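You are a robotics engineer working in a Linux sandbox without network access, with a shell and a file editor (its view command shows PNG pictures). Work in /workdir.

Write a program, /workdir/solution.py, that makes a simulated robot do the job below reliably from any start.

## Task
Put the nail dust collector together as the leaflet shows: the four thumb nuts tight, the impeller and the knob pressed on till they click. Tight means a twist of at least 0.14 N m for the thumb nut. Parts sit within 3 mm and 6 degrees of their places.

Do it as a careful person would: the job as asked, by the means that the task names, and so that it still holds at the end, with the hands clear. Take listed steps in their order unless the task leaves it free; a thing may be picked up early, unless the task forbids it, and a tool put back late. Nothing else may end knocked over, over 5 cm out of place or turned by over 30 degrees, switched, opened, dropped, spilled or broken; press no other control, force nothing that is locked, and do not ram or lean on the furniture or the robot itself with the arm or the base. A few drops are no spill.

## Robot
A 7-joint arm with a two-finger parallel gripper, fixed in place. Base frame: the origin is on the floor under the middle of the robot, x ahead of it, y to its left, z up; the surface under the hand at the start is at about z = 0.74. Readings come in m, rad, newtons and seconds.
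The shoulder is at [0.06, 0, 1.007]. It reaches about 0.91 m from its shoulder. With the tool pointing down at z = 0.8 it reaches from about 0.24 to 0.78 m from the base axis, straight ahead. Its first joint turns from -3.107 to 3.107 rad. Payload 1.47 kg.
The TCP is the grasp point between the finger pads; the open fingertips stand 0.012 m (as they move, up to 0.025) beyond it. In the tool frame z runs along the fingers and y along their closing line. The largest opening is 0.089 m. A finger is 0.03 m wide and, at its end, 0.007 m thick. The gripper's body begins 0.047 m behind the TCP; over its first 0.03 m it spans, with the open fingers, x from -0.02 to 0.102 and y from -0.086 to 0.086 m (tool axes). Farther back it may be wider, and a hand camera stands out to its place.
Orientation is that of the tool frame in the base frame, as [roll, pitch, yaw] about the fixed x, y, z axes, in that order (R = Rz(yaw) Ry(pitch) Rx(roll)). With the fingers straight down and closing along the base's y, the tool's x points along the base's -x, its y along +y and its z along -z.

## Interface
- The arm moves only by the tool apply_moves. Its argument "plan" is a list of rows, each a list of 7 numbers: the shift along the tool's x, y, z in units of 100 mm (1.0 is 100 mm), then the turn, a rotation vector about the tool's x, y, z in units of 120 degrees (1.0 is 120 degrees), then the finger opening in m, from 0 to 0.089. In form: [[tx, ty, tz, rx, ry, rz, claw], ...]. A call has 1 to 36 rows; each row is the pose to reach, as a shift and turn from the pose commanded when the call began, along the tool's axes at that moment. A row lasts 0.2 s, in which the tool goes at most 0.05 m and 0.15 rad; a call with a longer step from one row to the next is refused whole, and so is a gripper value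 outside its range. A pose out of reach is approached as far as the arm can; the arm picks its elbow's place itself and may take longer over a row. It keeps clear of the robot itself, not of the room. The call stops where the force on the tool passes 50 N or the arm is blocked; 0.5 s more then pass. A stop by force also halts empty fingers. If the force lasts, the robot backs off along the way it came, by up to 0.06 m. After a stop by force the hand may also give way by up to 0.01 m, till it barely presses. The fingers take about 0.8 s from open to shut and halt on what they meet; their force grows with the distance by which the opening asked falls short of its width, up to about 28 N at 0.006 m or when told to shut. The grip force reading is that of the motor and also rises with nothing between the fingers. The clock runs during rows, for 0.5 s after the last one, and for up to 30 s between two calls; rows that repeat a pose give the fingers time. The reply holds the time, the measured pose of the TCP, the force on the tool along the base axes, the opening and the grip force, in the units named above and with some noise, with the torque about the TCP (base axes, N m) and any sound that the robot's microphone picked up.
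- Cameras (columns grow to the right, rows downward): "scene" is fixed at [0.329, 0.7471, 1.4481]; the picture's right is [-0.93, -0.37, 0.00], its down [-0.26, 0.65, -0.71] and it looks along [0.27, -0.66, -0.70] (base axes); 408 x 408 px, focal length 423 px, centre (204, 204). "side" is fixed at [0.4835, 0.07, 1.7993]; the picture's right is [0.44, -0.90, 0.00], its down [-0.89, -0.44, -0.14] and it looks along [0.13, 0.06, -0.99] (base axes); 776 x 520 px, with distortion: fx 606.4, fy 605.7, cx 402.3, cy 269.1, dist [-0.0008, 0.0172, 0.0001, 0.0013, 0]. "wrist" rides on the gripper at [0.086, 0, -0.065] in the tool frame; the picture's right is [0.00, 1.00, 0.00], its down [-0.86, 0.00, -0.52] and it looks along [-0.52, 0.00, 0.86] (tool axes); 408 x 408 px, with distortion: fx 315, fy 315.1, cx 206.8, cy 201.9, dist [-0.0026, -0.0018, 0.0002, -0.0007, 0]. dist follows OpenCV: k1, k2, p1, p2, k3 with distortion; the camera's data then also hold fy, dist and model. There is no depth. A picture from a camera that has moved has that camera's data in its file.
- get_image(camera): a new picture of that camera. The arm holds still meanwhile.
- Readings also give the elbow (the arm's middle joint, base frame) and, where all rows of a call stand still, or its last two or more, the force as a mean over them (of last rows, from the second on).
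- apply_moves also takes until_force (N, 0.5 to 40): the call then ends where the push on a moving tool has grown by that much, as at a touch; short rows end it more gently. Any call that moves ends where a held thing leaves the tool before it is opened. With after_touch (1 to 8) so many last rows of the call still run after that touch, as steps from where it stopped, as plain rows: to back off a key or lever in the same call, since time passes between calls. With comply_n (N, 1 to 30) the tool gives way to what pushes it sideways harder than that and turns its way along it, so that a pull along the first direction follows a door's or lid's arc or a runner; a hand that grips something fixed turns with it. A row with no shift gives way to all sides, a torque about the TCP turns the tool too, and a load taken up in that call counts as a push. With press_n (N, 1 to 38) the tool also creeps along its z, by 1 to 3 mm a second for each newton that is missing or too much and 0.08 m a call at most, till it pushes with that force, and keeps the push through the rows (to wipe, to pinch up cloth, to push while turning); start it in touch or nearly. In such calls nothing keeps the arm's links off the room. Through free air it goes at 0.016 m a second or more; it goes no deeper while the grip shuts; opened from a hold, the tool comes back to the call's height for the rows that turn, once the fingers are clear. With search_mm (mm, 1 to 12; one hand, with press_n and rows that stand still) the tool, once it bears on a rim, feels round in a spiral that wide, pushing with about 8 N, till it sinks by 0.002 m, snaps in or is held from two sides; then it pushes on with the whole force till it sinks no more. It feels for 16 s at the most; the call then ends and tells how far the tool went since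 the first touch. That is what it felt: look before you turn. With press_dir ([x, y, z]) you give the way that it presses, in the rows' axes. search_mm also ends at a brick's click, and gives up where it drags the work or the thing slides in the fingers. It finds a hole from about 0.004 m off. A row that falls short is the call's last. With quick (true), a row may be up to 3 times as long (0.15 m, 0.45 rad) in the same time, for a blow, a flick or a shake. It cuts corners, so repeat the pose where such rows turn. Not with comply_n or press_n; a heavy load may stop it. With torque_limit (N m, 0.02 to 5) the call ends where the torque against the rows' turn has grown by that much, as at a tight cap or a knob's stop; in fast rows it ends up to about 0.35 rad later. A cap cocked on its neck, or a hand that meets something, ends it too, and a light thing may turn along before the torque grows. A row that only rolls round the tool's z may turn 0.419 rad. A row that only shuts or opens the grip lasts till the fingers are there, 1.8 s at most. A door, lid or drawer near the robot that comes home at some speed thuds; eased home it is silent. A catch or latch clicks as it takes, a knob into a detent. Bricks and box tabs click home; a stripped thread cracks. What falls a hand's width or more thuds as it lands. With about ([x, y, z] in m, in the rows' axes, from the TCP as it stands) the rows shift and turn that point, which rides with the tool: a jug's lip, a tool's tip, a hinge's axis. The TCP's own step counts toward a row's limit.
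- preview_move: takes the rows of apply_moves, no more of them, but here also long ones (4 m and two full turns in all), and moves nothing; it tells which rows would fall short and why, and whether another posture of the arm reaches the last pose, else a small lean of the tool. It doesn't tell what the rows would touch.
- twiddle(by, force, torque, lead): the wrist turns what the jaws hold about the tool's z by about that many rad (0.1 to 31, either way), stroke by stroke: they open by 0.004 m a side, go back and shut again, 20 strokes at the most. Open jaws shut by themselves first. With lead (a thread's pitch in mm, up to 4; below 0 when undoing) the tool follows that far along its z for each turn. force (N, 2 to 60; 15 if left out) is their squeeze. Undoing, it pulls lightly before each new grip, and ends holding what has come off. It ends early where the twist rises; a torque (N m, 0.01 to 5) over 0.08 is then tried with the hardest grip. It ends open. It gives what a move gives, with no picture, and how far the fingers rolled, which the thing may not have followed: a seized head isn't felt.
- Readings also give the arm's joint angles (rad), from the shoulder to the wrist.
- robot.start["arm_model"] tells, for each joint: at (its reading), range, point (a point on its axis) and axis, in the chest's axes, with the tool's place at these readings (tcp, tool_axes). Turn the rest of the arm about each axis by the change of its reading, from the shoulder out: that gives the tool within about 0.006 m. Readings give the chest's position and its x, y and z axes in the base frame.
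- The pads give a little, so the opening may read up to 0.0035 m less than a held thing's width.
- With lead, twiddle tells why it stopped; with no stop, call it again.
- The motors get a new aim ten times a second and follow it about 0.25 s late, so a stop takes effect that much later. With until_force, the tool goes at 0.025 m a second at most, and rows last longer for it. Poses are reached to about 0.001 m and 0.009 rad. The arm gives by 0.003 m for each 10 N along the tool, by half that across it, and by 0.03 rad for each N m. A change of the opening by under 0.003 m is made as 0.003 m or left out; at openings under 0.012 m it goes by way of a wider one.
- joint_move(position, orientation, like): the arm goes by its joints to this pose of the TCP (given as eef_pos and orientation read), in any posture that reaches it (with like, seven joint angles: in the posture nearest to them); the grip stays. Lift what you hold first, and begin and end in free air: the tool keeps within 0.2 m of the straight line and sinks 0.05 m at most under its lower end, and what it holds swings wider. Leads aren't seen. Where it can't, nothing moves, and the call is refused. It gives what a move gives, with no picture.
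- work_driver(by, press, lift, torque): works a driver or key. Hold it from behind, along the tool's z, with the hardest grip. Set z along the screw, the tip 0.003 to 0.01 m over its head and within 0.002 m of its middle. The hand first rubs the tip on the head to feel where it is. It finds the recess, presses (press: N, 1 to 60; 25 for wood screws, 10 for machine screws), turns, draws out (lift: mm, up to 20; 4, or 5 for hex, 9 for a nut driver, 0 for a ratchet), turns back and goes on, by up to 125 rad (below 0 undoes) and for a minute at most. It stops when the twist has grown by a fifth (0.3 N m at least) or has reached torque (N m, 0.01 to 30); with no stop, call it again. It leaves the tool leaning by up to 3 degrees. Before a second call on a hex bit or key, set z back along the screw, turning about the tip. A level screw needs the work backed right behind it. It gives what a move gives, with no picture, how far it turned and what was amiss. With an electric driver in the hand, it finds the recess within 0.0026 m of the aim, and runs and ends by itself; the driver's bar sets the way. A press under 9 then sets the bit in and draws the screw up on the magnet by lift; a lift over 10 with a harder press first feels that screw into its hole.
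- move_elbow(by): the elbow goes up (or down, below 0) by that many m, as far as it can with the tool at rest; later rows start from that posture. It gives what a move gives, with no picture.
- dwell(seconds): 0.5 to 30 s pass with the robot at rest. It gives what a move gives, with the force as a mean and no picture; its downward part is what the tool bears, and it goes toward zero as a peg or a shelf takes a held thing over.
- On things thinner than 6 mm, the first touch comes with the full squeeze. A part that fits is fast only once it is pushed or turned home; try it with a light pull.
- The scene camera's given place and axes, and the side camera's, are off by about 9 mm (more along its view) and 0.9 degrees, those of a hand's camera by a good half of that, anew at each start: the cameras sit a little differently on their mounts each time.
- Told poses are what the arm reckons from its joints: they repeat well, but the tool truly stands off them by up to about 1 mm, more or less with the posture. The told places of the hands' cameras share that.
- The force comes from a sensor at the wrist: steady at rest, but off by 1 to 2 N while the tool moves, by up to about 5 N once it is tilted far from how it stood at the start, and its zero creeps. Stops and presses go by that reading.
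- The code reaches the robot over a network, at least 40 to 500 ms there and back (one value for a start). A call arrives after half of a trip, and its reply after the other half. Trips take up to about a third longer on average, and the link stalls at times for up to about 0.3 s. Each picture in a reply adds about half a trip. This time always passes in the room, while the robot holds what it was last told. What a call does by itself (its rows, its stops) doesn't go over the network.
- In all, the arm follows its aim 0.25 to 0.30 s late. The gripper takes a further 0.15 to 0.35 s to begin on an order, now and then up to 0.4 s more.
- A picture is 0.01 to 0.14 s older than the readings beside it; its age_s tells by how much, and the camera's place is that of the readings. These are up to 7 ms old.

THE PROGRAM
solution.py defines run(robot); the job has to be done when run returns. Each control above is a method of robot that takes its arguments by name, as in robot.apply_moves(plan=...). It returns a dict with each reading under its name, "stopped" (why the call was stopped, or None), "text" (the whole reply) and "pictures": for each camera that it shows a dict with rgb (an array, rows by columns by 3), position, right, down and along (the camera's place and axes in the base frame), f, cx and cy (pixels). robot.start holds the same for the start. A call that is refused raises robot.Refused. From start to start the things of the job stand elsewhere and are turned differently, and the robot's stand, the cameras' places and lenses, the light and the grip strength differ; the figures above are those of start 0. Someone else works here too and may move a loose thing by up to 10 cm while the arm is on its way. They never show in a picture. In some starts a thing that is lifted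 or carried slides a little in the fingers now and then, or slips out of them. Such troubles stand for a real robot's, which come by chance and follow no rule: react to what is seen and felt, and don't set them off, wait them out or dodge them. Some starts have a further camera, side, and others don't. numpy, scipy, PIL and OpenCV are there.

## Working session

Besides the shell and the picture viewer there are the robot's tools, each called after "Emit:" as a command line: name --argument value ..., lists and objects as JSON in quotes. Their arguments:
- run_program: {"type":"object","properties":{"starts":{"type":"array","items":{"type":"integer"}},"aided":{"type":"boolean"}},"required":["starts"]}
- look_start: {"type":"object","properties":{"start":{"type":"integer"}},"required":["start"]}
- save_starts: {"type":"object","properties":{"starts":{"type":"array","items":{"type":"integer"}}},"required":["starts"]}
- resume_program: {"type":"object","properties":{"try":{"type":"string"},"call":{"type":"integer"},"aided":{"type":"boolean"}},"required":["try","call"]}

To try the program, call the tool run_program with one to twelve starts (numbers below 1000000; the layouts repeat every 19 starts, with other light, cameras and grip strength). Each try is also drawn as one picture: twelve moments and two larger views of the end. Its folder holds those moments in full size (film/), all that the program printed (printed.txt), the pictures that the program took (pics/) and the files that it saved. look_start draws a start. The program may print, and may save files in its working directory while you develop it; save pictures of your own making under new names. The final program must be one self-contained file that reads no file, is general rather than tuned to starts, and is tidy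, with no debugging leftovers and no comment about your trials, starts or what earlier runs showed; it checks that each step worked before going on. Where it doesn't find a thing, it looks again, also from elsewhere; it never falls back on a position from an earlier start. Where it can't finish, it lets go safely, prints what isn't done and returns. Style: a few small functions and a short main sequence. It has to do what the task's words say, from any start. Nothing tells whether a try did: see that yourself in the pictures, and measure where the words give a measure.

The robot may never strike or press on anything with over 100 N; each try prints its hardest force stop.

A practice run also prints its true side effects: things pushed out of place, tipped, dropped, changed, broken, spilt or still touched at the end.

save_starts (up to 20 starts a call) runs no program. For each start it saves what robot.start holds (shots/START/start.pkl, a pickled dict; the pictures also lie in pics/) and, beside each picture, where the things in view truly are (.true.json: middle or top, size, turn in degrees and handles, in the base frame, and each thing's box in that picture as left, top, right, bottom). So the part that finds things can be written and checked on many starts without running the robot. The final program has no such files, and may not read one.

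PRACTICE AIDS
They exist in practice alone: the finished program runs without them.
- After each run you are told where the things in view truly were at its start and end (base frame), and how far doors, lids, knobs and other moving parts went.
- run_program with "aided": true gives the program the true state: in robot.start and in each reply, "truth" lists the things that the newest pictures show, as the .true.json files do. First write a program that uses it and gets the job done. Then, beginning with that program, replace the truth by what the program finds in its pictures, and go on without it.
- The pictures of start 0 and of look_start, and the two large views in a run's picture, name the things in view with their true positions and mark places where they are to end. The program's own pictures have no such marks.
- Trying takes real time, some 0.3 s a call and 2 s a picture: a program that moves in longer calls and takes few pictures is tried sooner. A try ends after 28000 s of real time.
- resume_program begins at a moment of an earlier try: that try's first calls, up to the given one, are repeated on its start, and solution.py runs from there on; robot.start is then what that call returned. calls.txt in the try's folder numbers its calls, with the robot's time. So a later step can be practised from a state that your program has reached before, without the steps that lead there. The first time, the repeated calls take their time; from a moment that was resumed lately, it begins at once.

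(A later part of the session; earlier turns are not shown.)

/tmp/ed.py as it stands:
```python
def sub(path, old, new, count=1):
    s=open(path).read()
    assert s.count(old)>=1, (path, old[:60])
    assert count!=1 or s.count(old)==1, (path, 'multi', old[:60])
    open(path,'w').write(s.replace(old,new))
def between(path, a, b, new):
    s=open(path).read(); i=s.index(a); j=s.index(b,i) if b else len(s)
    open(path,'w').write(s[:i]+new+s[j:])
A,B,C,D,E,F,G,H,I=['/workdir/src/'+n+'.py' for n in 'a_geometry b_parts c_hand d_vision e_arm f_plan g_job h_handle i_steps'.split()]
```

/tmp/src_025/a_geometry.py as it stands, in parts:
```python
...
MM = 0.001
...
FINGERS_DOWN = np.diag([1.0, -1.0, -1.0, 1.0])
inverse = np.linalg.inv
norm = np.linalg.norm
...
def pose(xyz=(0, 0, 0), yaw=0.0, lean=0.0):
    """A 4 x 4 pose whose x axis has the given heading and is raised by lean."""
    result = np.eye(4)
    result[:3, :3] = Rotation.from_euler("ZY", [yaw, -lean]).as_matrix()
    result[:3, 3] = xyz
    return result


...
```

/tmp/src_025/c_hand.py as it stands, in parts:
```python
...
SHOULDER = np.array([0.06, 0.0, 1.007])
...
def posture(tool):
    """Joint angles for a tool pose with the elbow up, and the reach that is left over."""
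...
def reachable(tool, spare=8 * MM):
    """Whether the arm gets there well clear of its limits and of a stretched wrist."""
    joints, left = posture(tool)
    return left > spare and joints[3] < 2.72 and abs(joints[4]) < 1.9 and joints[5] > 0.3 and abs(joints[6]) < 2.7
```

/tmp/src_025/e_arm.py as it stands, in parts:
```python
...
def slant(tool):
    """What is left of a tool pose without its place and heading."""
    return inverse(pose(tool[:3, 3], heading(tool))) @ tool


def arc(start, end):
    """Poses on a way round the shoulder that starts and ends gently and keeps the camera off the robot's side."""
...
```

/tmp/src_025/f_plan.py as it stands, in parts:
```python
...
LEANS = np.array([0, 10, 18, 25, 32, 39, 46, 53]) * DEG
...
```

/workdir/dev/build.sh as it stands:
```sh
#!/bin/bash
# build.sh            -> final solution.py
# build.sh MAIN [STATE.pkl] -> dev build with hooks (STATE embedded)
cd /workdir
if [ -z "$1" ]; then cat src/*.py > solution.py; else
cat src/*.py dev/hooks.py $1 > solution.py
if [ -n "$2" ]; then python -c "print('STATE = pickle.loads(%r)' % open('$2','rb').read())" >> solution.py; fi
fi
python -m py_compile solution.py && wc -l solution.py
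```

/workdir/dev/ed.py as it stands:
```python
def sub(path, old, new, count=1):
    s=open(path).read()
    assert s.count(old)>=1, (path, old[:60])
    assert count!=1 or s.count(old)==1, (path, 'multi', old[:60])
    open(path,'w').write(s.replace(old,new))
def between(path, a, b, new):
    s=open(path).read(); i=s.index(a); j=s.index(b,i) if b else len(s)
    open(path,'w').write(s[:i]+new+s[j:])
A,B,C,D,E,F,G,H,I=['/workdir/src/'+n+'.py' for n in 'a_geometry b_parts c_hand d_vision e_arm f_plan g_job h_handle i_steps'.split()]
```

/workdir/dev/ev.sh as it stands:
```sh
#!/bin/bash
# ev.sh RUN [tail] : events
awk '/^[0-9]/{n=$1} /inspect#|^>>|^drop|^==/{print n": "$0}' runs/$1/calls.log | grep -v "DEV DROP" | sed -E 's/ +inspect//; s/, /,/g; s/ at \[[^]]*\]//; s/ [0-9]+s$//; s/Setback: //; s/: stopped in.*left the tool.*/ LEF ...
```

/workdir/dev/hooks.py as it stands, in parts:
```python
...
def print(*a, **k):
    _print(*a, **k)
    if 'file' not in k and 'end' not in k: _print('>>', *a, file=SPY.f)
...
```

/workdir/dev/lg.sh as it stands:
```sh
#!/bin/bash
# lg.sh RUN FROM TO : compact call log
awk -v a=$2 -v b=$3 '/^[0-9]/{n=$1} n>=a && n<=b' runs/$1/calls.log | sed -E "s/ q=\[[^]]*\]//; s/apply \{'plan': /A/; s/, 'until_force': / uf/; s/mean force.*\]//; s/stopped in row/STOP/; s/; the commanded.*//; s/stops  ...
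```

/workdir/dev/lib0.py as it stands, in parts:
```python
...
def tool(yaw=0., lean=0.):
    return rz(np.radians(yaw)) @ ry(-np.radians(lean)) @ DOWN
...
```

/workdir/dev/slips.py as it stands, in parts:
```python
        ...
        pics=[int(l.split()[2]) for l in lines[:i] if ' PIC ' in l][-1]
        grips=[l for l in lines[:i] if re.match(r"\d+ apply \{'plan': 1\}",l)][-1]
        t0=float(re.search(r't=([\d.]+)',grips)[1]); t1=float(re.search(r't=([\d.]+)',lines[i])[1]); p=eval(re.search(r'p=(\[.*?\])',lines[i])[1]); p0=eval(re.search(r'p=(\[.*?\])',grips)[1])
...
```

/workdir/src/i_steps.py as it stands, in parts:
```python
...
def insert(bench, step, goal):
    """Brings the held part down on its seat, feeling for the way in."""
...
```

Emit:
run_program --starts '[208,209,210,211,212,213,214,215,216,217,218,219]' --aided true

```text
start 208: the program ran to its end; ended at 462 s after 191 calls; force stops 0; side effects: none; picture: runs/026_start208/film.png
truly, at the start (base frame, m): damper sleeve middle [0.517, 0.388, 0.754], turned 93.0 degrees; damper sleeve middle [0.468, 0.367, 0.754], turned 20.0 degrees; damper sleeve middle [0.488, 0.297, 0.754], turned -90.0 degrees; damper sleeve middle [0.488, 0.252, 0.754], turned -90.0 degrees; fan frame middle [0.459, 0.649, 0.76], turned -75.0 degrees; collector cover middle [0.628, 0.537, 0.799], turned -90.0 degrees; pleated filter middle [0.638, 0.067, 0.758], turned -90.0 degrees; intake grille middle [0.473, 0.067, 0.758], turned -90.0 degrees; thumb nut middle [0.433, 0.387, 0.754], turned -90.0 degrees; thumb nut middle [0.433, 0.342, 0.754], turned -90.0 degrees; thumb nut middle [0.592, 0.172, 0.754], turned -168.0 degrees; thumb nut middle [0.441, 0.218, 0.754], turned -149.0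 degrees; impeller middle [0.443, 0.457, 0.761], turned -90.0 degrees; speed knob middle [0.493, 0.161, 0.756], turned 42.0 degrees
truly, at the end (base frame, m): damper sleeve middle [0.659, 0.361, 0.774], turned 122.0 degrees; damper sleeve middle [0.577, 0.361, 0.774], turned 50.0 degrees; damper sleeve middle [0.577, 0.28, 0.774], turned -45.0 degrees; damper sleeve middle [0.659, 0.279, 0.774], turned -75.0 degrees; fan frame middle [0.619, 0.321, 0.792], turned -180.0 degrees; collector cover middle [0.617, 0.303, 0.811], turned -90.0 degrees; pleated filter middle [0.617, 0.32, 0.834], turned -90.0 degrees; intake grille middle [0.617, 0.32, 0.854], turned -90.0 degrees; thumb nut middle [0.433, 0.387, 0.754], turned -90.0 degrees; thumb nut middle [0.433, 0.342, 0.754], turned -90.0 degrees; thumb nut middle [0.592, 0.172, 0.754], turned -168.0 degrees; thumb nut middle [0.441, 0.218, 0.754], turned -149.0 degrees; impeller middle [0.619, 0.321, 0.802], turned -105.0 degrees; speed knob middle [0.587, 0.233, 0.862], turned 73.0 degrees; collector work board middle [0.553, 0.302, 0.744], turned -90.0 degrees; collector base middle [0.618, 0.302, 0.782], turned -90.0 degrees
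r@15 0@39 1@53 2@67 3@81 4@95 9@116 10@131 11@145 12@159 13@189 end call 191 real 1342

start 209: the program ran to its end; ended at 447 s after 189 calls; force stops 0; side effects: none; picture: runs/026_start209/film.png
truly, at the start (base frame, m): damper sleeve middle [0.581, 0.196, 0.754], turned -84.0 degrees; damper sleeve middle [0.588, 0.142, 0.754], turned -90.0 degrees; damper sleeve middle [0.588, 0.097, 0.754], turned -90.0 degrees; damper sleeve middle [0.588, 0.052, 0.754], turned -90.0 degrees; fan frame middle [0.545, 0.429, 0.76], turned -11.0 degrees; collector cover middle [0.722, 0.35, 0.799], turned -100.0 degrees; pleated filter middle [0.728, -0.123, 0.758], turned -90.0 degrees; intake grille middle [0.556, -0.105, 0.758], turned -114.0 degrees; thumb nut middle [0.533, 0.187, 0.754], turned -90.0 degrees; thumb nut middle [0.533, 0.142, 0.754], turned -90.0 degrees; thumb nut middle [0.533, 0.097, 0.754], turned -90.0 degrees; thumb nut middle [0.533, 0.052, 0.754], turned -90.0 degrees; impeller middle [0.543, 0.257, 0.761], turned -90.0 degrees; speed knob middle [0.534, 0.007, 0.756], turned 2.0 degrees; collector work board middle [0.653, 0.102, 0.744], turned -90.0 degrees; collector base middle [0.718, 0.102, 0.782], turned -90.0 degrees
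truly, at the end (base frame, m): damper sleeve middle [0.676, 0.162, 0.774], turned -39.0 degrees; damper sleeve middle [0.76, 0.162, 0.774], turned 0.0 degrees; damper sleeve middle [0.677, 0.08, 0.774], turned -150.0 degrees; damper sleeve middle [0.758, 0.081, 0.774], turned 21.0 degrees; fan frame middle [0.717, 0.12, 0.792], turned 0.0 degrees; collector cover middle [0.717, 0.104, 0.811], turned -90.0 degrees; pleated filter middle [0.717, 0.121, 0.834], turned -90.0 degrees; intake grille middle [0.718, 0.121, 0.854], turned -90.0 degrees; thumb nut middle [0.533, 0.187, 0.754], turned -90.0 degrees; thumb nut middle [0.533, 0.142, 0.754], turned -90.0 degrees; thumb nut middle [0.533, 0.097, 0.754], turned -90.0 degrees; thumb nut middle [0.533, 0.052, 0.754], turned -90.0 degrees; impeller middle [0.717, 0.12, 0.802], turned -134.0 degrees; speed knob middle [0.687, 0.034, 0.862], turned 47.0 degrees; collector work board middle [0.653, 0.102, 0.744], turned -90.0 degrees; collector base middle [0.718, 0.103, 0.782], turned -90.0 degrees
r@15 0@31 1@53 2@67 3@81 4@95 9@116 10@130 11@144 12@158 13@187 end call 189 real 1287

start 210: the program ran to its end; ended at 444 s after 171 calls; force stops 0; side effects: none; picture: runs/026_start210/film.png
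truly, at the start (base frame, m): damper sleeve middle [0.45, 0.386, 0.754], turned 121.0 degrees; damper sleeve middle [0.488, 0.342, 0.754], turned -90.0 degrees; damper sleeve middle [0.488, 0.297, 0.754], turned -90.0 degrees; damper sleeve middle [0.488, 0.252, 0.754], turned -90.0 degrees; fan frame middle [0.435, 0.6, 0.76], turned -95.0 degrees; collector cover middle [0.626, 0.62, 0.799], turned -7.0 degrees; pleated filter middle [0.681, 0.069, 0.758], turned 109.0 degrees; intake grille middle [0.472, 0.055, 0.758], turned -111.0 degrees; thumb nut middle [0.542, 0.461, 0.754], turned 160.0 degrees; thumb nut middle [0.551, 0.163, 0.754], turned 156.0 degrees; thumb nut middle [0.446, 0.343, 0.754], turned -154.0 degrees; thumb nut middle [0.591, 0.46, 0.754], turned 67.0 degrees; impeller middle [0.443, 0.457, 0.761], turned -90.0 degrees; speed knob middle [0.458, 0.187, 0.756], turned -90.0 degrees; collector work board middle [0.553, 0.302, 0.744], turned -90.0 degrees; collector base middle [0.618, 0.302, 0.782], turned -90.0 degrees
truly, at the end (base frame, m): damper sleeve middle [0.577, 0.362, 0.774], turned 74.0 degrees; damper sleeve middle [0.658, 0.361, 0.774], turned -90.0 degrees; damper sleeve middle [0.577, 0.279, 0.774], turned -45.0 degrees; damper sleeve middle [0.66, 0.279, 0.774], turned -73.0 degrees; fan frame middle [0.618, 0.32, 0.792], turned -90.0 degrees; collector cover middle [0.617, 0.302, 0.811], turned -90.0 degrees; pleated filter middle [0.617, 0.319, 0.834], turned 90.0 degrees; intake grille middle [0.618, 0.319, 0.854], turned -90.0 degrees; thumb nut middle [0.542, 0.461, 0.754], turned 160.0 degrees; thumb nut middle [0.551, 0.163, 0.754], turned 156.0 degrees; thumb nut middle [0.446, 0.343, 0.754], turned -154.0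 degrees; thumb nut middle [0.591, 0.46, 0.754], turned 67.0 degrees; impeller middle [0.618, 0.32, 0.802], turned -105.0 degrees; speed knob middle [0.587, 0.232, 0.862], turned -46.0 degrees; collector work board middle [0.553, 0.302, 0.744], turned -90.0 degrees; collector base middle [0.618, 0.302, 0.782], turned -90.0 degrees
r@15 0@29 1@43 2@57 3@71 4@85 9@106 10@120 11@134 12@148 13@169 end call 171 real 1210

start 211: the program ran to its end; ended at 848 s after 282 calls; force stops 0; side effects: none; picture: runs/026_start211/film.png
truly, at the start (base frame, m): damper sleeve middle [0.631, 0.374, 0.754], turned 79.0 degrees; damper sleeve middle [0.638, 0.342, 0.754], turned -90.0 degrees; damper sleeve middle [0.642, 0.208, 0.754], turned -87.0 degrees; damper sleeve middle [0.638, 0.252, 0.754], turned -90.0 degrees; fan frame middle [0.614, 0.622, 0.76], turned -48.0 degrees; collector cover middle [0.778, 0.537, 0.799], turned -90.0 degrees; pleated filter middle [0.761, 0.072, 0.758], turned 118.0 degrees; intake grille middle [0.575, 0.057, 0.758], turned -5.0 degrees; thumb nut middle [0.583, 0.387, 0.754], turned -90.0 degrees; thumb nut middle [0.583, 0.342, 0.754], turned -90.0 degrees; thumb nut middle [0.583, 0.297, 0.754], turned -90.0 degrees; thumb nut middle [0.587, 0.159, 0.754], turned 123.0 degrees; impeller middle [0.593, 0.457, 0.761], turned -90.0 degrees; speed knob middle [0.632, 0.162, 0.756], turned -134.0 degrees
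truly, at the end (base frame, m): damper sleeve middle [0.726, 0.362, 0.774], turned 124.0 degrees; damper sleeve middle [0.809, 0.361, 0.774], turned -150.0 degrees; damper sleeve middle [0.809, 0.279, 0.774], turned -17.0 degrees; damper sleeve middle [0.727, 0.279, 0.774], turned -57.0 degrees; fan frame middle [0.768, 0.321, 0.792], turned -90.0 degrees; collector cover middle [0.767, 0.302, 0.811], turned -90.0 degrees; pleated filter middle [0.767, 0.319, 0.834], turned 90.0 degrees; intake grille middle [0.767, 0.32, 0.854], turned -90.0 degrees; thumb nut middle [0.583, 0.387, 0.754], turned -90.0 degrees; thumb nut middle [0.583, 0.342, 0.754], turned -90.0 degrees; thumb nut middle [0.583, 0.297, 0.754], turned -90.0 degrees; thumb nut middle [0.587, 0.159, 0.754], turned 123.0 degrees; impeller middle [0.768, 0.321, 0.802], turned -60.0 degrees; speed knob middle [0.737, 0.232, 0.862], turned 11.0 degrees; collector work board middle [0.703, 0.302, 0.744], turned -90.0 degrees; collector base middle [0.768, 0.302, 0.782], turned -90.0 degrees
r@15 0@30 1@44 Setback: the arm was stopped: stopped in row 6: the held thing left the tool; the commanded pose is now the measured one.
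2@97 3@111 4@125 9@147 10@169 11@183 12@197 Setback: the knob was not gripped.
Setback: row 1 steps farther than a row can; nothing moved.
Setback: a place was out of reach.
13@279 end call 281 real 2139

start 212: the program ran to its end; ended at 478 s after 193 calls; force stops 0; side effects: none; picture: runs/026_start212/film.png
truly, at the start (base frame, m): damper sleeve middle [0.588, 0.287, 0.754], turned -90.0 degrees; damper sleeve middle [0.588, 0.242, 0.754], turned -90.0 degrees; damper sleeve middle [0.588, 0.186, 0.754], turned -134.0 degrees; damper sleeve middle [0.574, 0.143, 0.754], turned -155.0 degrees; fan frame middle [0.54, 0.551, 0.76], turned 94.0 degrees; collector cover middle [0.743, 0.523, 0.798], turned 180.0 degrees; pleated filter middle [0.759, -0.059, 0.758], turned -176.0 degrees; intake grille middle [0.561, -0.06, 0.758], turned 78.0 degrees; thumb nut middle [0.533, 0.287, 0.754], turned -90.0 degrees; thumb nut middle [0.533, 0.242, 0.754], turned -90.0 degrees; thumb nut middle [0.554, 0.053, 0.754], turned -67.0 degrees; thumb nut middle [0.611, 0.067, 0.754], turned -4.0 degrees; impeller middle [0.71, 0.367, 0.761], turned -140.0 degrees; speed knob middle [0.751, 0.066, 0.756], turned -144.0 degrees; collector work board middle [0.653, 0.202, 0.744], turned -90.0 degrees; collector base middle [0.718, 0.202, 0.782], turned -90.0 degrees
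truly, at the end (base frame, m): damper sleeve middle [0.676, 0.261, 0.774], turned -90.0 degrees; damper sleeve middle [0.759, 0.262, 0.774], turned -30.0 degrees; damper sleeve middle [0.676, 0.179, 0.774], turned 150.0 degrees; damper sleeve middle [0.758, 0.179, 0.774], turned 129.0 degrees; fan frame middle [0.717, 0.22, 0.792], turned 90.0 degrees; collector cover middle [0.717, 0.202, 0.811], turned -90.0 degrees; pleated filter middle [0.717, 0.22, 0.834], turned -90.0 degrees; intake grille middle [0.717, 0.219, 0.854], turned 90.0 degrees; thumb nut middle [0.533, 0.287, 0.754], turned -90.0 degrees; thumb nut middle [0.533, 0.242, 0.754], turned -90.0 degrees; thumb nut middle [0.554, 0.053, 0.754], turned -67.0 degrees; thumb nut middle [0.611, 0.067, 0.754], turned -4.0 degrees; impeller middle [0.717, 0.22, 0.802], turned -155.0 degrees; speed knob middle [0.687, 0.131, 0.862], turned -37.0 degrees; collector work board middle [0.653, 0.202, 0.744], turned -90.0 degrees; collector base middle [0.718, 0.202, 0.782], turned -90.0 degrees
r@15 0@29 1@43 2@58 3@72 4@86 9@108 10@139 11@155 12@169 13@191 end call 193 real 1361

start 213: the program ran to its end; ended at 502 s after 185 calls; force stops 0; side effects: none; picture: runs/026_start213/film.png
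truly, at the start (base frame, m): damper sleeve middle [0.538, 0.237, 0.754], turned -90.0 degrees; damper sleeve middle [0.538, 0.192, 0.754], turned -90.0 degrees; damper sleeve middle [0.549, 0.063, 0.754], turned -134.0 degrees; damper sleeve middle [0.538, 0.102, 0.754], turned -90.0 degrees; fan frame middle [0.48, 0.475, 0.76], turned 73.0 degrees; collector cover middle [0.678, 0.387, 0.799], turned -90.0 degrees; pleated filter middle [0.688, -0.083, 0.758], turned -90.0 degrees; intake grille middle [0.518, -0.068, 0.758], turned 6.0 degrees; thumb nut middle [0.561, 0.317, 0.754], turned -35.0 degrees; thumb nut middle [0.483, 0.192, 0.754], turned -90.0 degrees; thumb nut middle [0.483, 0.147, 0.754], turned -90.0 degrees; thumb nut middle [0.483, 0.102, 0.754], turned -90.0 degrees; impeller middle [0.493, 0.307, 0.761], turned -90.0 degrees; speed knob middle [0.508, 0.037, 0.756], turned -90.0 degrees
truly, at the end (base frame, m): damper sleeve middle [0.627, 0.212, 0.774], turned -75.0 degrees; damper sleeve middle [0.709, 0.212, 0.774], turned -90.0 degrees; damper sleeve middle [0.71, 0.129, 0.774], turned -90.0 degrees; damper sleeve middle [0.627, 0.13, 0.774], turned -149.0 degrees; fan frame middle [0.668, 0.17, 0.792], turned 0.0 degrees; collector cover middle [0.667, 0.151, 0.811], turned -90.0 degrees; pleated filter middle [0.667, 0.169, 0.834], turned -90.0 degrees; intake grille middle [0.668, 0.169, 0.854], turned 90.0 degrees; thumb nut middle [0.561, 0.317, 0.754], turned -35.0 degrees; thumb nut middle [0.483, 0.192, 0.754], turned -90.0 degrees; thumb nut middle [0.483, 0.147, 0.754], turned -90.0 degrees; thumb nut middle [0.483, 0.102, 0.754], turned -90.0 degrees; impeller middle [0.668, 0.17, 0.802], turned -120.0 degrees; speed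 knob middle [0.637, 0.081, 0.862], turned -61.0 degrees; collector work board middle [0.603, 0.152, 0.744], turned -90.0 degrees; collector base middle [0.668, 0.152, 0.782], turned -90.0 degrees
r@15 0@29 1@43 2@62 3@76 4@90 9@111 10@125 11@139 12@153 13@183 end call 185 real 1417

start 214: the program ran to its end; ended at 568 s after 213 calls; force stops 0; side effects: none; picture: runs/026_start214/film.png
truly, at the start (base frame, m): damper sleeve middle [0.588, 0.287, 0.754], turned -90.0 degrees; damper sleeve middle [0.588, 0.242, 0.754], turned -90.0 degrees; damper sleeve middle [0.588, 0.197, 0.754], turned -90.0 degrees; damper sleeve middle [0.588, 0.152, 0.754], turned -90.0 degrees; fan frame middle [0.549, 0.546, 0.76], turned 89.0 degrees; collector cover middle [0.72, 0.42, 0.799], turned 79.0 degrees; pleated filter middle [0.76, -0.045, 0.758], turned -42.0 degrees; intake grille middle [0.577, -0.058, 0.758], turned -14.0 degrees; thumb nut middle [0.533, 0.287, 0.754], turned -90.0 degrees; thumb nut middle [0.533, 0.242, 0.754], turned -90.0 degrees; thumb nut middle [0.606, 0.07, 0.754], turned 141.0 degrees; thumb nut middle [0.531, 0.176, 0.754], turned -90.0 degrees; impeller middle [0.543, 0.357, 0.761], turned -90.0 degrees; speed knob middle [0.558, 0.087, 0.756], turned -90.0 degrees
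truly, at the end (base frame, m): damper sleeve middle [0.677, 0.262, 0.774], turned -60.0 degrees; damper sleeve middle [0.759, 0.261, 0.774], turned 0.0 degrees; damper sleeve middle [0.677, 0.179, 0.774], turned -149.0 degrees; damper sleeve middle [0.759, 0.179, 0.774], turned -164.0 degrees; fan frame middle [0.717, 0.221, 0.792], turned 90.0 degrees; collector cover middle [0.717, 0.202, 0.811], turned -90.0 degrees; pleated filter middle [0.717, 0.219, 0.834], turned -90.0 degrees; intake grille middle [0.717, 0.221, 0.854], turned -90.0 degrees; thumb nut middle [0.533, 0.287, 0.754], turned -90.0 degrees; thumb nut middle [0.533, 0.242, 0.754], turned -90.0 degrees; thumb nut middle [0.606, 0.07, 0.754], turned 141.0 degrees; thumb nut middle [0.531, 0.176, 0.754], turned -90.0 degrees; impeller middle [0.717, 0.221, 0.802], turned -135.0 degrees; speed knob middle [0.687, 0.132, 0.862], turned -61.0 degrees; collector work board middle [0.653, 0.202, 0.744], turned -90.0 degrees; collector base middle [0.718, 0.202, 0.782], turned -90.0 degrees
r@15 0@34 1@48 2@63 3@77 4@91 9@113 10@139 11@153 12@167 13@211 end call 213 real 1653

start 215: the program ran to its end; ended at 614 s after 220 calls; force stops 0; side effects: none; picture: runs/026_start215/film.png
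truly, at the start (base frame, m): damper sleeve middle [0.566, 0.243, 0.754], turned 24.0 degrees; damper sleeve middle [0.588, 0.192, 0.754], turned -90.0 degrees; damper sleeve middle [0.588, 0.147, 0.754], turned -90.0 degrees; damper sleeve middle [0.588, 0.102, 0.754], turned -90.0 degrees; fan frame middle [0.557, 0.498, 0.76], turned -8.0 degrees; collector cover middle [0.709, 0.424, 0.799], turned 92.0 degrees; pleated filter middle [0.76, -0.125, 0.758], turned 89.0 degrees; intake grille middle [0.547, -0.096, 0.758], turned 9.0 degrees; thumb nut middle [0.528, 0.198, 0.754], turned -94.0 degrees; thumb nut middle [0.735, 0.011, 0.754], turned -120.0 degrees; thumb nut middle [0.71, 0.282, 0.754], turned 114.0 degrees; thumb nut middle [0.645, 0.003, 0.754], turned 86.0 degrees; impeller middle [0.556, 0.319, 0.761], turned 17.0 degrees; speed knob middle [0.545, 0.099, 0.756], turned 72.0 degrees
truly, at the end (base frame, m): damper sleeve middle [0.676, 0.212, 0.774], turned 11.0 degrees; damper sleeve middle [0.759, 0.212, 0.774], turned -15.0 degrees; damper sleeve middle [0.676, 0.13, 0.774], turned -149.0 degrees; damper sleeve middle [0.76, 0.129, 0.774], turned -74.0 degrees; fan frame middle [0.718, 0.171, 0.792], turned -90.0 degrees; collector cover middle [0.718, 0.153, 0.811], turned -90.0 degrees; pleated filter middle [0.718, 0.17, 0.834], turned 90.0 degrees; intake grille middle [0.718, 0.171, 0.854], turned 90.0 degrees; thumb nut middle [0.528, 0.198, 0.754], turned -94.0 degrees; thumb nut middle [0.735, 0.011, 0.754], turned -120.0 degrees; thumb nut middle [0.71, 0.282, 0.754], turned 114.0 degrees; thumb nut middle [0.645, 0.003, 0.754], turned 86.0 degrees; impeller middle [0.718, 0.171, 0.802], turned -42.0 degrees; speed knob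 middle [0.687, 0.083, 0.862], turned 25.0 degrees; collector work board middle [0.653, 0.152, 0.744], turned -90.0 degrees; collector base middle [0.718, 0.152, 0.782], turned -90.0 degrees
r@15 0@29 1@44 2@58 3@72 4@86 9@108 10@134 11@148 Setback: the arm was stopped: stopped in row 9: the held thing left the tool; the commanded pose is now the measured one.
12@192 13@218 end call 220 real 1584

start 216: the program ran to its end; ended at 497 s after 182 calls; force stops 0; side effects: none; picture: runs/026_start216/film.png
truly, at the start (base frame, m): damper sleeve middle [0.562, 0.227, 0.754], turned -89.0 degrees; damper sleeve middle [0.504, 0.17, 0.754], turned 52.0 degrees; damper sleeve middle [0.544, 0.161, 0.754], turned 46.0 degrees; damper sleeve middle [0.506, 0.227, 0.754], turned -29.0 degrees; fan frame middle [0.48, 0.422, 0.76], turned 172.0 degrees; collector cover middle [0.678, 0.387, 0.799], turned -90.0 degrees; pleated filter middle [0.688, -0.083, 0.758], turned -90.0 degrees; intake grille middle [0.487, -0.108, 0.758], turned 126.0 degrees; thumb nut middle [0.566, 0.321, 0.754], turned 153.0 degrees; thumb nut middle [0.624, 0.021, 0.754], turned -16.0 degrees; thumb nut middle [0.491, 0.07, 0.754], turned -16.0 degrees; thumb nut middle [0.562, 0.016, 0.754], turned -143.0 degrees; impeller middle [0.493, 0.307, 0.761], turned -90.0 degrees; speed knob middle [0.513, 0.012, 0.756], turned -69.0 degrees; collector work board middle [0.603, 0.152, 0.744], turned -90.0 degrees; collector base middle [0.668, 0.152, 0.782], turned -90.0 degrees
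truly, at the end (base frame, m): damper sleeve middle [0.709, 0.211, 0.774], turned -75.0 degrees; damper sleeve middle [0.709, 0.128, 0.774], turned 83.0 degrees; damper sleeve middle [0.627, 0.129, 0.774], turned -13.0 degrees; damper sleeve middle [0.627, 0.211, 0.774], turned -30.0 degrees; fan frame middle [0.669, 0.17, 0.792], turned -180.0 degrees; collector cover middle [0.667, 0.152, 0.811], turned -90.0 degrees; pleated filter middle [0.668, 0.169, 0.834], turned -90.0 degrees; intake grille middle [0.667, 0.169, 0.854], turned 90.0 degrees; thumb nut middle [0.566, 0.321, 0.754], turned 153.0 degrees; thumb nut middle [0.624, 0.021, 0.754], turned -16.0 degrees; thumb nut middle [0.491, 0.07, 0.754], turned -16.0 degrees; thumb nut middle [0.562, 0.016, 0.754], turned -143.0 degrees; impeller middle [0.669, 0.17, 0.802], turned -119.0 degrees; speed knob middle [0.637, 0.082, 0.862], turned -54.0 degrees; collector work board middle [0.603, 0.152, 0.744], turned -90.0 degrees; collector base middle [0.668, 0.152, 0.782], turned -90.0 degrees
r@15 0@29 1@43 2@65 3@79 4@93 9@116 10@130 11@144 12@158 13@180 end call 182 real 1433

start 217: the program ran to its end; ended at 626 s after 246 calls; force stops 0; side effects: none; picture: runs/026_start217/film.png
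truly, at the start (base frame, m): damper sleeve middle [0.488, 0.287, 0.754], turned -90.0 degrees; damper sleeve middle [0.496, 0.121, 0.754], turned 104.0 degrees; damper sleeve middle [0.463, 0.177, 0.754], turned -123.0 degrees; damper sleeve middle [0.45, 0.14, 0.754], turned -122.0 degrees; fan frame middle [0.442, 0.547, 0.76], turned 163.0 degrees; collector cover middle [0.628, 0.437, 0.799], turned -90.0 degrees; pleated filter middle [0.681, -0.035, 0.758], turned 83.0 degrees; intake grille middle [0.427, -0.04, 0.758], turned 71.0 degrees; thumb nut middle [0.433, 0.287, 0.754], turned -90.0 degrees; thumb nut middle [0.453, 0.081, 0.754], turned -170.0 degrees; thumb nut middle [0.496, 0.077, 0.754], turned 106.0 degrees; thumb nut middle [0.435, 0.221, 0.754], turned -136.0 degrees; impeller middle [0.443, 0.357, 0.761], turned -90.0 degrees; speed knob middle [0.612, 0.074, 0.756], turned -4.0 degrees; collector work board middle [0.553, 0.202, 0.744], turned -90.0 degrees; collector base middle [0.618, 0.202, 0.782], turned -90.0 degrees
truly, at the end (base frame, m): damper sleeve middle [0.659, 0.261, 0.774], turned -60.0 degrees; damper sleeve middle [0.577, 0.178, 0.774], turned 59.0 degrees; damper sleeve middle [0.659, 0.179, 0.774], turned -107.0 degrees; damper sleeve middle [0.576, 0.261, 0.774], turned -106.0 degrees; fan frame middle [0.618, 0.221, 0.792], turned 90.0 degrees; collector cover middle [0.617, 0.202, 0.811], turned -90.0 degrees; pleated filter middle [0.617, 0.22, 0.834], turned 90.0 degrees; intake grille middle [0.617, 0.22, 0.854], turned 90.0 degrees; thumb nut middle [0.433, 0.287, 0.754], turned -90.0 degrees; thumb nut middle [0.453, 0.081, 0.754], turned -170.0 degrees; thumb nut middle [0.496, 0.077, 0.754], turned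 106.0 degrees; thumb nut middle [0.435, 0.221, 0.754], turned -136.0 degrees; impeller middle [0.618, 0.221, 0.802], turned -120.0 degrees; speed knob middle [0.587, 0.132, 0.862], turned 104.0 degrees; collector work board middle [0.553, 0.202, 0.744], turned -90.0 degrees; collector base middle [0.618, 0.202, 0.782], turned -90.0 degrees
r@15 0@29 1@49 2@71 3@85 Setback: the arm was stopped: stopped in row 9: the held thing left the tool; the commanded pose is now the measured one.
4@132 9@162 10@177 11@191 12@205 13@244 end call 246 real 1734

start 218: the program ran to its end; ended at 510 s after 185 calls; force stops 0; side effects: none; picture: runs/026_start218/film.png
truly, at the start (base frame, m): damper sleeve middle [0.588, 0.337, 0.754], turned -90.0 degrees; damper sleeve middle [0.588, 0.292, 0.754], turned -90.0 degrees; damper sleeve middle [0.588, 0.247, 0.754], turned -90.0 degrees; damper sleeve middle [0.555, 0.297, 0.754], turned -3.0 degrees; fan frame middle [0.564, 0.571, 0.76], turned -154.0 degrees; collector cover middle [0.746, 0.49, 0.799], turned 83.0 degrees; pleated filter middle [0.738, 0.017, 0.758], turned -90.0 degrees; intake grille middle [0.557, -0.007, 0.758], turned 0.0 degrees; thumb nut middle [0.533, 0.337, 0.754], turned -90.0 degrees; thumb nut middle [0.552, 0.101, 0.754], turned 8.0 degrees; thumb nut middle [0.533, 0.247, 0.754], turned -90.0 degrees; thumb nut middle [0.663, 0.114, 0.754], turned 13.0 degrees; impeller middle [0.577, 0.414, 0.761], turned -111.0 degrees; speed knob middle [0.748, 0.121, 0.756], turned -165.0 degrees
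truly, at the end (base frame, m): damper sleeve middle [0.759, 0.229, 0.774], turned -46.0 degrees; damper sleeve middle [0.759, 0.311, 0.774], turned -30.0 degrees; damper sleeve middle [0.677, 0.229, 0.774], turned -165.0 degrees; damper sleeve middle [0.677, 0.311, 0.774], turned -4.0 degrees; fan frame middle [0.718, 0.271, 0.792], turned 180.0 degrees; collector cover middle [0.717, 0.252, 0.811], turned -90.0 degrees; pleated filter middle [0.717, 0.269, 0.834], turned -90.0 degrees; intake grille middle [0.717, 0.269, 0.854], turned -90.0 degrees; thumb nut middle [0.533, 0.337, 0.754], turned -90.0 degrees; thumb nut middle [0.552, 0.101, 0.754], turned 8.0 degrees; thumb nut middle [0.533, 0.247, 0.754], turned -90.0 degrees; thumb nut middle [0.663, 0.114, 0.754], turned 13.0 degrees; impeller middle [0.718, 0.271, 0.802], turned -126.0 degrees; speed knob middle [0.687, 0.182, 0.862], turned -61.0 degrees; collector work board middle [0.653, 0.252, 0.744], turned -90.0 degrees; collector base middle [0.718, 0.252, 0.782], turned -90.0 degrees
r@15 0@29 1@43 2@57 3@71 4@85 9@107 10@133 11@147 12@161 13@183 end call 185 real 1415

start 219: the program ran to its end; ended at 458 s after 182 calls; force stops 0; side effects: none; picture: runs/026_start219/film.png
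truly, at the start (base frame, m): damper sleeve middle [0.527, 0.168, 0.754], turned 174.0 degrees; damper sleeve middle [0.525, 0.05, 0.754], turned 10.0 degrees; damper sleeve middle [0.538, 0.097, 0.754], turned -90.0 degrees; damper sleeve middle [0.561, 0.008, 0.754], turned 141.0 degrees; fan frame middle [0.485, 0.458, 0.76], turned 96.0 degrees; collector cover middle [0.658, 0.426, 0.799], turned -171.0 degrees; pleated filter middle [0.688, -0.133, 0.758], turned -90.0 degrees; intake grille middle [0.523, -0.133, 0.758], turned -90.0 degrees; thumb nut middle [0.483, 0.187, 0.754], turned -90.0 degrees; thumb nut middle [0.492, 0.102, 0.754], turned 96.0 degrees; thumb nut middle [0.489, -0.003, 0.754], turned 109.0 degrees; thumb nut middle [0.609, 0.235, 0.754], turned -16.0 degrees; impeller middle [0.493, 0.257, 0.761], turned -90.0 degrees; speed knob middle [0.532, -0.033, 0.756], turned 79.0 degrees; collector work board middle [0.603, 0.102, 0.744], turned -90.0 degrees
truly, at the end (base frame, m): damper sleeve middle [0.709, 0.162, 0.774], turned 173.0 degrees; damper sleeve middle [0.627, 0.162, 0.774], turned 24.0 degrees; damper sleeve middle [0.627, 0.08, 0.774], turned -150.0 degrees; damper sleeve middle [0.709, 0.078, 0.774], turned -176.0 degrees; fan frame middle [0.668, 0.121, 0.792], turned 0.0 degrees; collector cover middle [0.668, 0.103, 0.811], turned -90.0 degrees; pleated filter middle [0.668, 0.12, 0.834], turned -90.0 degrees; intake grille middle [0.668, 0.12, 0.854], turned -90.0 degrees; thumb nut middle [0.483, 0.187, 0.754], turned -90.0 degrees; thumb nut middle [0.492, 0.102, 0.754], turned 96.0 degrees; thumb nut middle [0.489, -0.003, 0.754], turned 109.0 degrees; thumb nut middle [0.609, 0.235, 0.754], turned -16.0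 degrees; impeller middle [0.668, 0.121, 0.802], turned -89.0 degrees; speed knob middle [0.637, 0.033, 0.862], turned 80.0 degrees; collector work board middle [0.603, 0.102, 0.744], turned -90.0 degrees; collector base middle [0.668, 0.102, 0.782], turned -90.0 degrees
r@15 0@29 1@43 2@57 3@71 4@96 9@117 10@131 11@145 12@159 13@180 end call 182 real 1270
```

```bash
cd /workdir; dev/ev.sh 026_start211 14 150; dev/lg.sh 026_start211 197 216 200 | head -40
```

```text
111: == 3 call 111 t=353.2 real=775
125: == 4 call 125 t=391.7 real=940
147: == 9 call 147 t=448.8 real=1182
169: == 10 call 169 t=503.2 real=1342
183: == 11 call 183 t=537.1 real=1420
197: == 12 call 197 t=572.5 real=1506
202: >> the knob was not gripped.
215:#65 knob -> None
225:#70 knob -> knob [0.654,0.212,0.7541] y0 t0 truth[0.655,0.211,0.756] y-129.0 t0
232: >> row 1 steps farther than a row can; nothing moved.
235: >> a place was out of reach.
246:#73 knob -> knob [0.6127,-0.0047,0.7548] y0 t0 truth[0.614,-0.005,0.756] y67.0 t0
279: == 13 call 279 t=843.1 real=2133
281: >> end call 281 real 2139
197 PIC 59
   fit#59 cover 0.95 d=[0.2,0.0,-0.3] r=[0.0,0.0,0.0] at=[0.7671,0.3031,0.8102] truth[0.768,0.303,0.811] y-90.0 t0
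   fit#59 cover 0.95 d=[0.2,0.0,-0.3] r=[0.0,0.0,0.0] at=[0.7671,0.3031,0.8102] truth[0.768,0.303,0.811] y-90.0 t0
   fit#59 grill 0.96 d=[-0.4,-0.2,-0.8] r=[-0.0,0.0,-0.1] at=[0.7668,0.3207,0.8527] truth[0.768,0.32,0.854] y-90.0 t0
== 12 call 197 t=572.5 real=1506
198 A14 t=578.5 p=[0.6305,0.162,0.9046] o=[-3.14,-0.18,-0.786] F=[0.0,0.0,0.2] w=0.0888 
199 PIC 60
   fit#60 knob 0.91 d=[0.5,-0.3,-0.0] r=[0.0,0.0,0.0] at=[0.6308,0.1626,0.7552] truth[0.632,0.162,0.756] y-134.0 t0
200 A1 t=580.8 p=[0.6305,0.162,0.9048] o=[-3.14,-0.176,-0.784] F=[-0.2,-0.4,0.3] w=0.0328 
201 A30 uf5 t=587.8 p=[0.6323,0.1611,0.7775] o=[-3.14,-0.176,-0.784] F=[0.0,-0.4,0.3] w=0.0328 
202 A1 t=589.4 p=[0.6323,0.1611,0.7777] o=[-3.14,-0.176,-0.784] F=[-0.1,-0.4,0.1] w=0.0 
>> Setback: the knob was not gripped.
203 A3 t=590.8 p=[0.6323,0.1611,0.7777] o=[-3.14,-0.176,-0.784] F=[-0.3,-0.3,0.2] w=0.0 
204 A36 t=598.9 p=[0.4577,0.1513,1.0249] o=[-3.142,-0.005,0.316] F=[0.0,-0.4,-0.1] w=0.0 
205 A2 t=600.1 p=[0.4505,0.1507,1.0307] o=[3.138,0.0,0.368] F=[-0.1,-0.2,-0.2] w=0.0 
206 A17 t=605.2 p=[0.6975,0.0274,1.0898] o=[3.142,-0.431,0.047] F=[-0.3,-0.8,0.1] w=0.0888 
207 PIC 61
208 A16 t=609.9 p=[0.6978,0.2863,1.0895] o=[3.136,-0.436,0.419] F=[-0.3,-0.7,-0.1] w=0.0888 
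209 PIC 62
210 A14 t=614.0 p=[0.6544,0.5266,1.0858] o=[-3.14,-0.611,0.719] F=[-0.5,-0.7,0.0] w=0.0888 
211 PIC 63
212 A22 t=621.0 p=[0.7486,0.1944,0.9707] o=[-3.141,-0.208,-0.591] F=[-0.4,-0.2,0.3] w=0.0888 
213 PIC 64
214 A23 t=626.8 p=[0.7237,0.2709,0.9718] o=[3.14,-0.21,1.262] F=[-0.3,-0.1,0.2] w=0.0888 
215 PIC 65
   inspect#65 knob at [0.736,0.233,0.853] -> None 15s
216 A19 t=646.6 p=[0.6963,0.0268,1.0901] o=[-3.138,-0.437,0.037] F=[-0.3,-0.2,0.0] w=0.0888 
```

```bash
cd /workdir; awk '/^[0-9]/{n=$1} n>=224 && n<=262' runs/026_start211/calls.log | grep -v "fit#" | sed -E "s/apply \{'plan': /A/; s/, 'until_force': / uf/; s/ T=\[[^]]*\]//; s/, /,/g" | cut -c1-230 | head -48
```

```text
224 A23} t=667.0 p=[0.6399,0.2507,0.9057] o=[3.142,-0.209,1.283] F=[-0.3,-0.3,0.2] w=0.0888 q=[0.307,0.508,0.063,1.573,0.168,0.942,-1.014] 
225 PIC 70
   inspect#70 knob at [0.654,0.214,0.747] -> knob [0.654,0.212,0.7541] y0 t0 truth[0.655,0.211,0.756] y-129.0 t0 15s
226 A25} t=689.3 p=[0.6489,0.2136,0.9054] o=[-3.14,0.173,2.881] F=[-0.5,-0.4,0.0] w=0.0888 q=[0.18,0.492,0.244,1.611,-0.276,0.93,-2.342] 
227 PIC 71
228 A1} t=691.5 p=[0.6489,0.2136,0.9052] o=[-3.14,0.173,2.881] F=[-0.4,-0.5,0.1] w=0.0336 q=[0.18,0.492,0.244,1.611,-0.276,0.93,-2.342] mean force: [-0.44,-0.45,0.13]
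229 A30 uf5} t=698.3 p=[0.6494,0.2131,0.7771] o=[-3.14,0.173,2.881] F=[-0.3,-0.6,0.2] w=0.0336 q=[0.229,0.684,0.166,1.689,-0.337,0.66,-2.276] 
230 A1} t=699.9 p=[0.6495,0.2131,0.7771] o=[-3.14,0.173,2.881] F=[-0.3,-0.7,0.2] w=0.0252 q=[0.229,0.684,0.166,1.691,-0.339,0.658,-2.276] mean force: [-0.39,-0.67,0.12]
231 A3 uf7} t=701.4 p=[0.6501,0.2136,0.789] o=[-3.141,0.173,2.881] F=[-0.1,-0.4,0.0] w=0.0252 q=[0.223,0.663,0.173,1.688,-0.332,0.682,-2.281] 
232 A36} t=709.5 p=[0.6873,0.2204,0.9049] o=[3.138,0.169,0.604] F=[-0.4,-0.5,-0.2] w=0.0252 q=[0.38,1.103,-0.094,0.497,0.035,1.705,-0.271] out of reach,approached as far as the arm can: row 36 (row 36: the arm is stretched; short 
>> Setback: row 1 steps farther than a row can; nothing moved.
233 A3} t=711.2 p=[0.6873,0.2204,0.9049] o=[3.138,0.169,0.604] F=[-0.4,-0.5,-0.1] w=0.0252 q=[0.38,1.101,-0.094,0.499,0.035,1.703,-0.272] mean force: [-0.4,-0.66,-0.13]
234 A1 uf7} t=712.2 p=[0.6873,0.2205,0.9049] o=[3.138,0.169,0.604] F=[-0.3,-0.5,0.0] w=0.0252 q=[0.38,1.101,-0.094,0.499,0.035,1.703,-0.272] 
235 A15} t=717.3 p=[0.6302,-0.0076,0.9046] o=[-3.136,0.169,0.042] F=[-0.1,-0.3,-0.2] w=0.0252 q=[0.164,0.541,-0.23,1.471,0.112,1.314,-0.124] 
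>> Setback: a place was out of reach.
236 A3} t=718.7 p=[0.6301,-0.0077,0.9045] o=[-3.136,0.169,0.042] F=[-0.3,-0.2,-0.1] w=0.0252 q=[0.162,0.539,-0.23,1.471,0.112,1.314,-0.124] mean force: [-0.1,-0.37,-0.16]
237 A1 uf7} t=719.7 p=[0.6299,-0.0077,0.9054] o=[-3.136,0.169,0.042] F=[-0.3,-0.3,-0.2] w=0.0252 q=[0.162,0.539,-0.23,1.47,0.112,1.316,-0.124] 
238 A3} t=723.0 p=[0.62,-0.0059,0.9055] o=[3.14,0.176,0.02] F=[-0.1,-0.9,-0.1] w=0.0252 q=[0.175,0.508,-0.236,1.518,0.105,1.306,-0.098] 
239 A21 uf5} t=728.0 p=[0.6194,-0.0054,0.8031] o=[3.141,0.176,0.012] F=[-0.1,-0.7,0.3] w=0.0252 q=[0.162,0.632,-0.211,1.628,0.134,1.073,-0.105] 
240 A26 uf4} t=733.0 p=[0.62,-0.0051,0.777] o=[3.141,0.176,0.012] F=[-0.5,-0.4,0.7] w=0.0252 q=[0.157,0.677,-0.202,1.637,0.141,1.021,-0.108] stopped in row 21: the force on the tool changed by as much as was asked; the commanded p
241 A1} t=734.4 p=[0.62,-0.0051,0.777] o=[3.141,0.176,0.012] F=[-0.3,-0.3,0.4] w=0.0339 q=[0.157,0.677,-0.202,1.637,0.141,1.021,-0.108] mean force: [-0.37,-0.4,0.37]
242 A7} t=736.6 p=[0.6203,-0.0045,0.8121] o=[3.14,0.176,0.012] F=[-0.2,-0.5,-0.2] w=0.0339 q=[0.162,0.62,-0.208,1.62,0.127,1.093,-0.099] 
243 A24} t=742.5 p=[0.6133,-0.0447,0.9055] o=[-3.138,-0.208,-0.957] F=[-0.2,-0.2,0.0] w=0.0888 q=[0.365,0.279,-0.424,1.943,-0.066,0.815,0.96] 
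244 PIC 72
245 A24} t=748.6 p=[0.6156,0.034,0.9047] o=[3.138,-0.209,0.93] F=[0.0,-0.8,0.6] w=0.0888 q=[0.059,0.262,-0.054,1.936,0.243,0.829,-1.075] 
246 PIC 73
   inspect#73 knob at [0.615,-0.005,0.747] -> knob [0.6127,-0.0047,0.7548] y0 t0 truth[0.614,-0.005,0.756] y67.0 t0 13s
247 A15} t=765.5 p=[0.4507,0.1505,1.0303] o=[3.136,-0.003,0.37] F=[-0.3,-0.4,0.3] w=0.0888 q=[0.267,-0.206,0.094,2.077,0.014,1.265,-0.016] 
248 A17} t=769.7 p=[0.697,0.0268,1.0894] o=[-3.138,-0.438,0.038] F=[-0.1,-0.1,0.3] w=0.0888 q=[0.093,0.213,-0.058,1.585,0.017,0.906,-0.007] 
249 PIC 74
250 A16} t=774.2 p=[0.6982,0.2865,1.0905] o=[3.14,-0.438,0.421] F=[-0.3,-0.6,0.3] w=0.0888 q=[0.347,0.459,0.105,1.236,-0.061,1.011,0.031] 
251 PIC 75
252 A14} t=778.3 p=[0.6534,0.526,1.0836] o=[-3.138,-0.609,0.725] F=[-0.3,-0.5,0.1] w=0.0888 q=[0.641,0.792,0.182,0.817,-0.159,0.932,0.058] 
253 PIC 76
254 A31} t=787.6 p=[0.6129,-0.0028,0.9051] o=[-3.14,-0.178,1.306] F=[-0.3,-0.3,0.3] w=0.0888 q=[-0.269,0.316,0.225,1.843,0.129,0.958,-1.435] 
255 PIC 77
256 A1} t=789.6 p=[0.6129,-0.003,0.9051] o=[-3.14,-0.178,1.306] F=[-0.4,-0.4,0.5] w=0.0325 q=[-0.269,0.316,0.225,1.843,0.129,0.958,-1.435] mean force: [-0.33,-0.36,0.31]
257 A30 uf5} t=796.5 p=[0.6132,-0.0024,0.7776] o=[3.138,-0.173,1.307] F=[-0.5,-1.0,0.5] w=0.0325 q=[-0.25,0.529,0.211,1.939,0.105,0.649,-1.457] 
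258 A1} t=798.1 p=[0.613,-0.0023,0.7775] o=[3.138,-0.173,1.307] F=[-0.6,-0.9,0.8] w=0.0241 q=[-0.25,0.529,0.211,1.939,0.105,0.649,-1.457] mean force: [-0.54,-0.92,0.71]
259 A3 uf7} t=799.5 p=[0.6134,-0.0029,0.7896] o=[3.138,-0.173,1.307] F=[-0.2,-0.7,0.2] w=0.0241 q=[-0.253,0.504,0.215,1.936,0.106,0.675,-1.456] 
260 A23} t=805.0 p=[0.7379,0.2334,0.9053] o=[-3.141,-0.169,0.271] F=[-0.1,-0.5,0.1] w=0.0241 q=[0.316,0.826,0.031,1.059,-0.038,1.089,0.08] 
261 PIC 78
262 A2 uf5} t=806.9 p=[0.7394,0.2332,0.9054] o=[-3.14,-0.169,0.271] F=[0.0,-0.4,0.1] w=0.0241 q=[0.314,0.831,0.033,1.047,-0.038,1.094,0.079] 
```

```bash
cd /workdir; cat > /tmp/e2.py <<'EOF'
exec(open('/workdir/dev/ed.py').read())
between(E,'def passage(','class Arm:','''def drawn_in(tool):
    """The tool pose moved towards the shoulder, to where the hand can turn freely."""
    outward = (tool[:3, 3] - SHOULDER) * (1, 1, 0)
    return pose(min(0.52 / norm(outward) - 1, 0) * outward) @ tool


def passage(start, end):
    """An arc with the tool's slant changed on the way, first or last, or one nearer the robot, whichever suits the arm."""
    detours = [[], *([here @ inverse(slant(here)) @ slant(there)] for here, there in ((start, end), (end, start))),
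               [drawn_in(start), drawn_in(end)]]
    ways = [sum(map(arc, [start] + stops, stops + [end]), []) for stops in detours]
    return min(ways, key=lambda way: sum(not reachable(tool, 0) for tool in way))


''')
EOF
python /tmp/e2.py; cat > /tmp/t1.py <<'EOF'
import sys,time; sys.path.insert(0,'/workdir/dev')
from data import *
rng=np.random.default_rng(0); n=0; bad=[0,0]; t=time.time()
def rnd():
    while True:
        T=pose((rng.uniform(.42,.82),rng.uniform(-.15,.62),rng.uniform(.89,.96)),rng.uniform(-np.pi,np.pi),rng.choice(np.r_[LEANS,-LEANS[1:3]]))@FINGERS_DOWN
        if reachable(T,4*MM): return T
for i in range(150):
    a,b=rnd(),rnd()
    stops=[h@inverse(slant(h))@slant(t_) for h,t_ in ((a,b),(b,a))]
    old=min([arc(a,b)]+[arc(a,s)+arc(s,b) for s in stops],key=lambda w:sum(not reachable(x,0) for x in w))
    new=passage(a,b)
    for k,w in enumerate((old,new)): bad[k]+=any(posture(x)[1]<0 for x in w)
    st=np.array([[norm(g[:3]),norm(g[3:])] for g in map(gap,[a]+new,new)]).max(0)
    assert st[0]<.05 and st[1]<.15,st
print(bad,time.time()-t)
EOF
python /tmp/t1.py
```

```text
[4, 0] 23.03293752670288
```

```bash
cd /workdir; python - <<'EOF'
import glob
for i,f in enumerate(sorted(glob.glob('src/*.py'))):
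    s=open(f).read().strip('\n')+'\n'
    open(f,'w').write(('\n\n' if i else '')+s)
EOF
dev/build.sh; python -m pyflakes solution.py 2>&1 | head -5; awk 'length>125' solution.py | wc -l; awk 'length>120' solution.py | wc -l; grep -n -B3 "^# ---" solution.py | grep -v "^--" | awk -F'[-:]' '{printf "%s|", substr($0,1,28)} NR%4==0{print ""}' | head -12; cp solution.py /workdir/dev/plain_027.py
```

```text
1443 solution.py
python3.13: No module named pyflakes
1
15
21-    """A step did not go |22-|23-|24:# -----------------------|
72-    return vector / np.ma|73-|74-|75:# -----------------------|
231-        return min([20 *|232-|233-|234:# ----------------------|
282-SMALL = 20 * MM|283-|284-|285:# ----------------------|
355-    return left > spare |356-|357-|358:# ----------------------|
686-    return nudge(state[:|687-|688-|689:# ----------------------|
824-        return View(repl|825-|826-|827:# ----------------------|
921-            yield tool|922-|923-|924:# ----------------------|
1086-    return best|1087-|1088-|1089:# ---------------------|
1237-    bench.loose.append(|1238-|1239-|1240:# ---------------------|
1414-         Step(KNOB, COV|1415-|1416-|1417:# ---------------------|
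```

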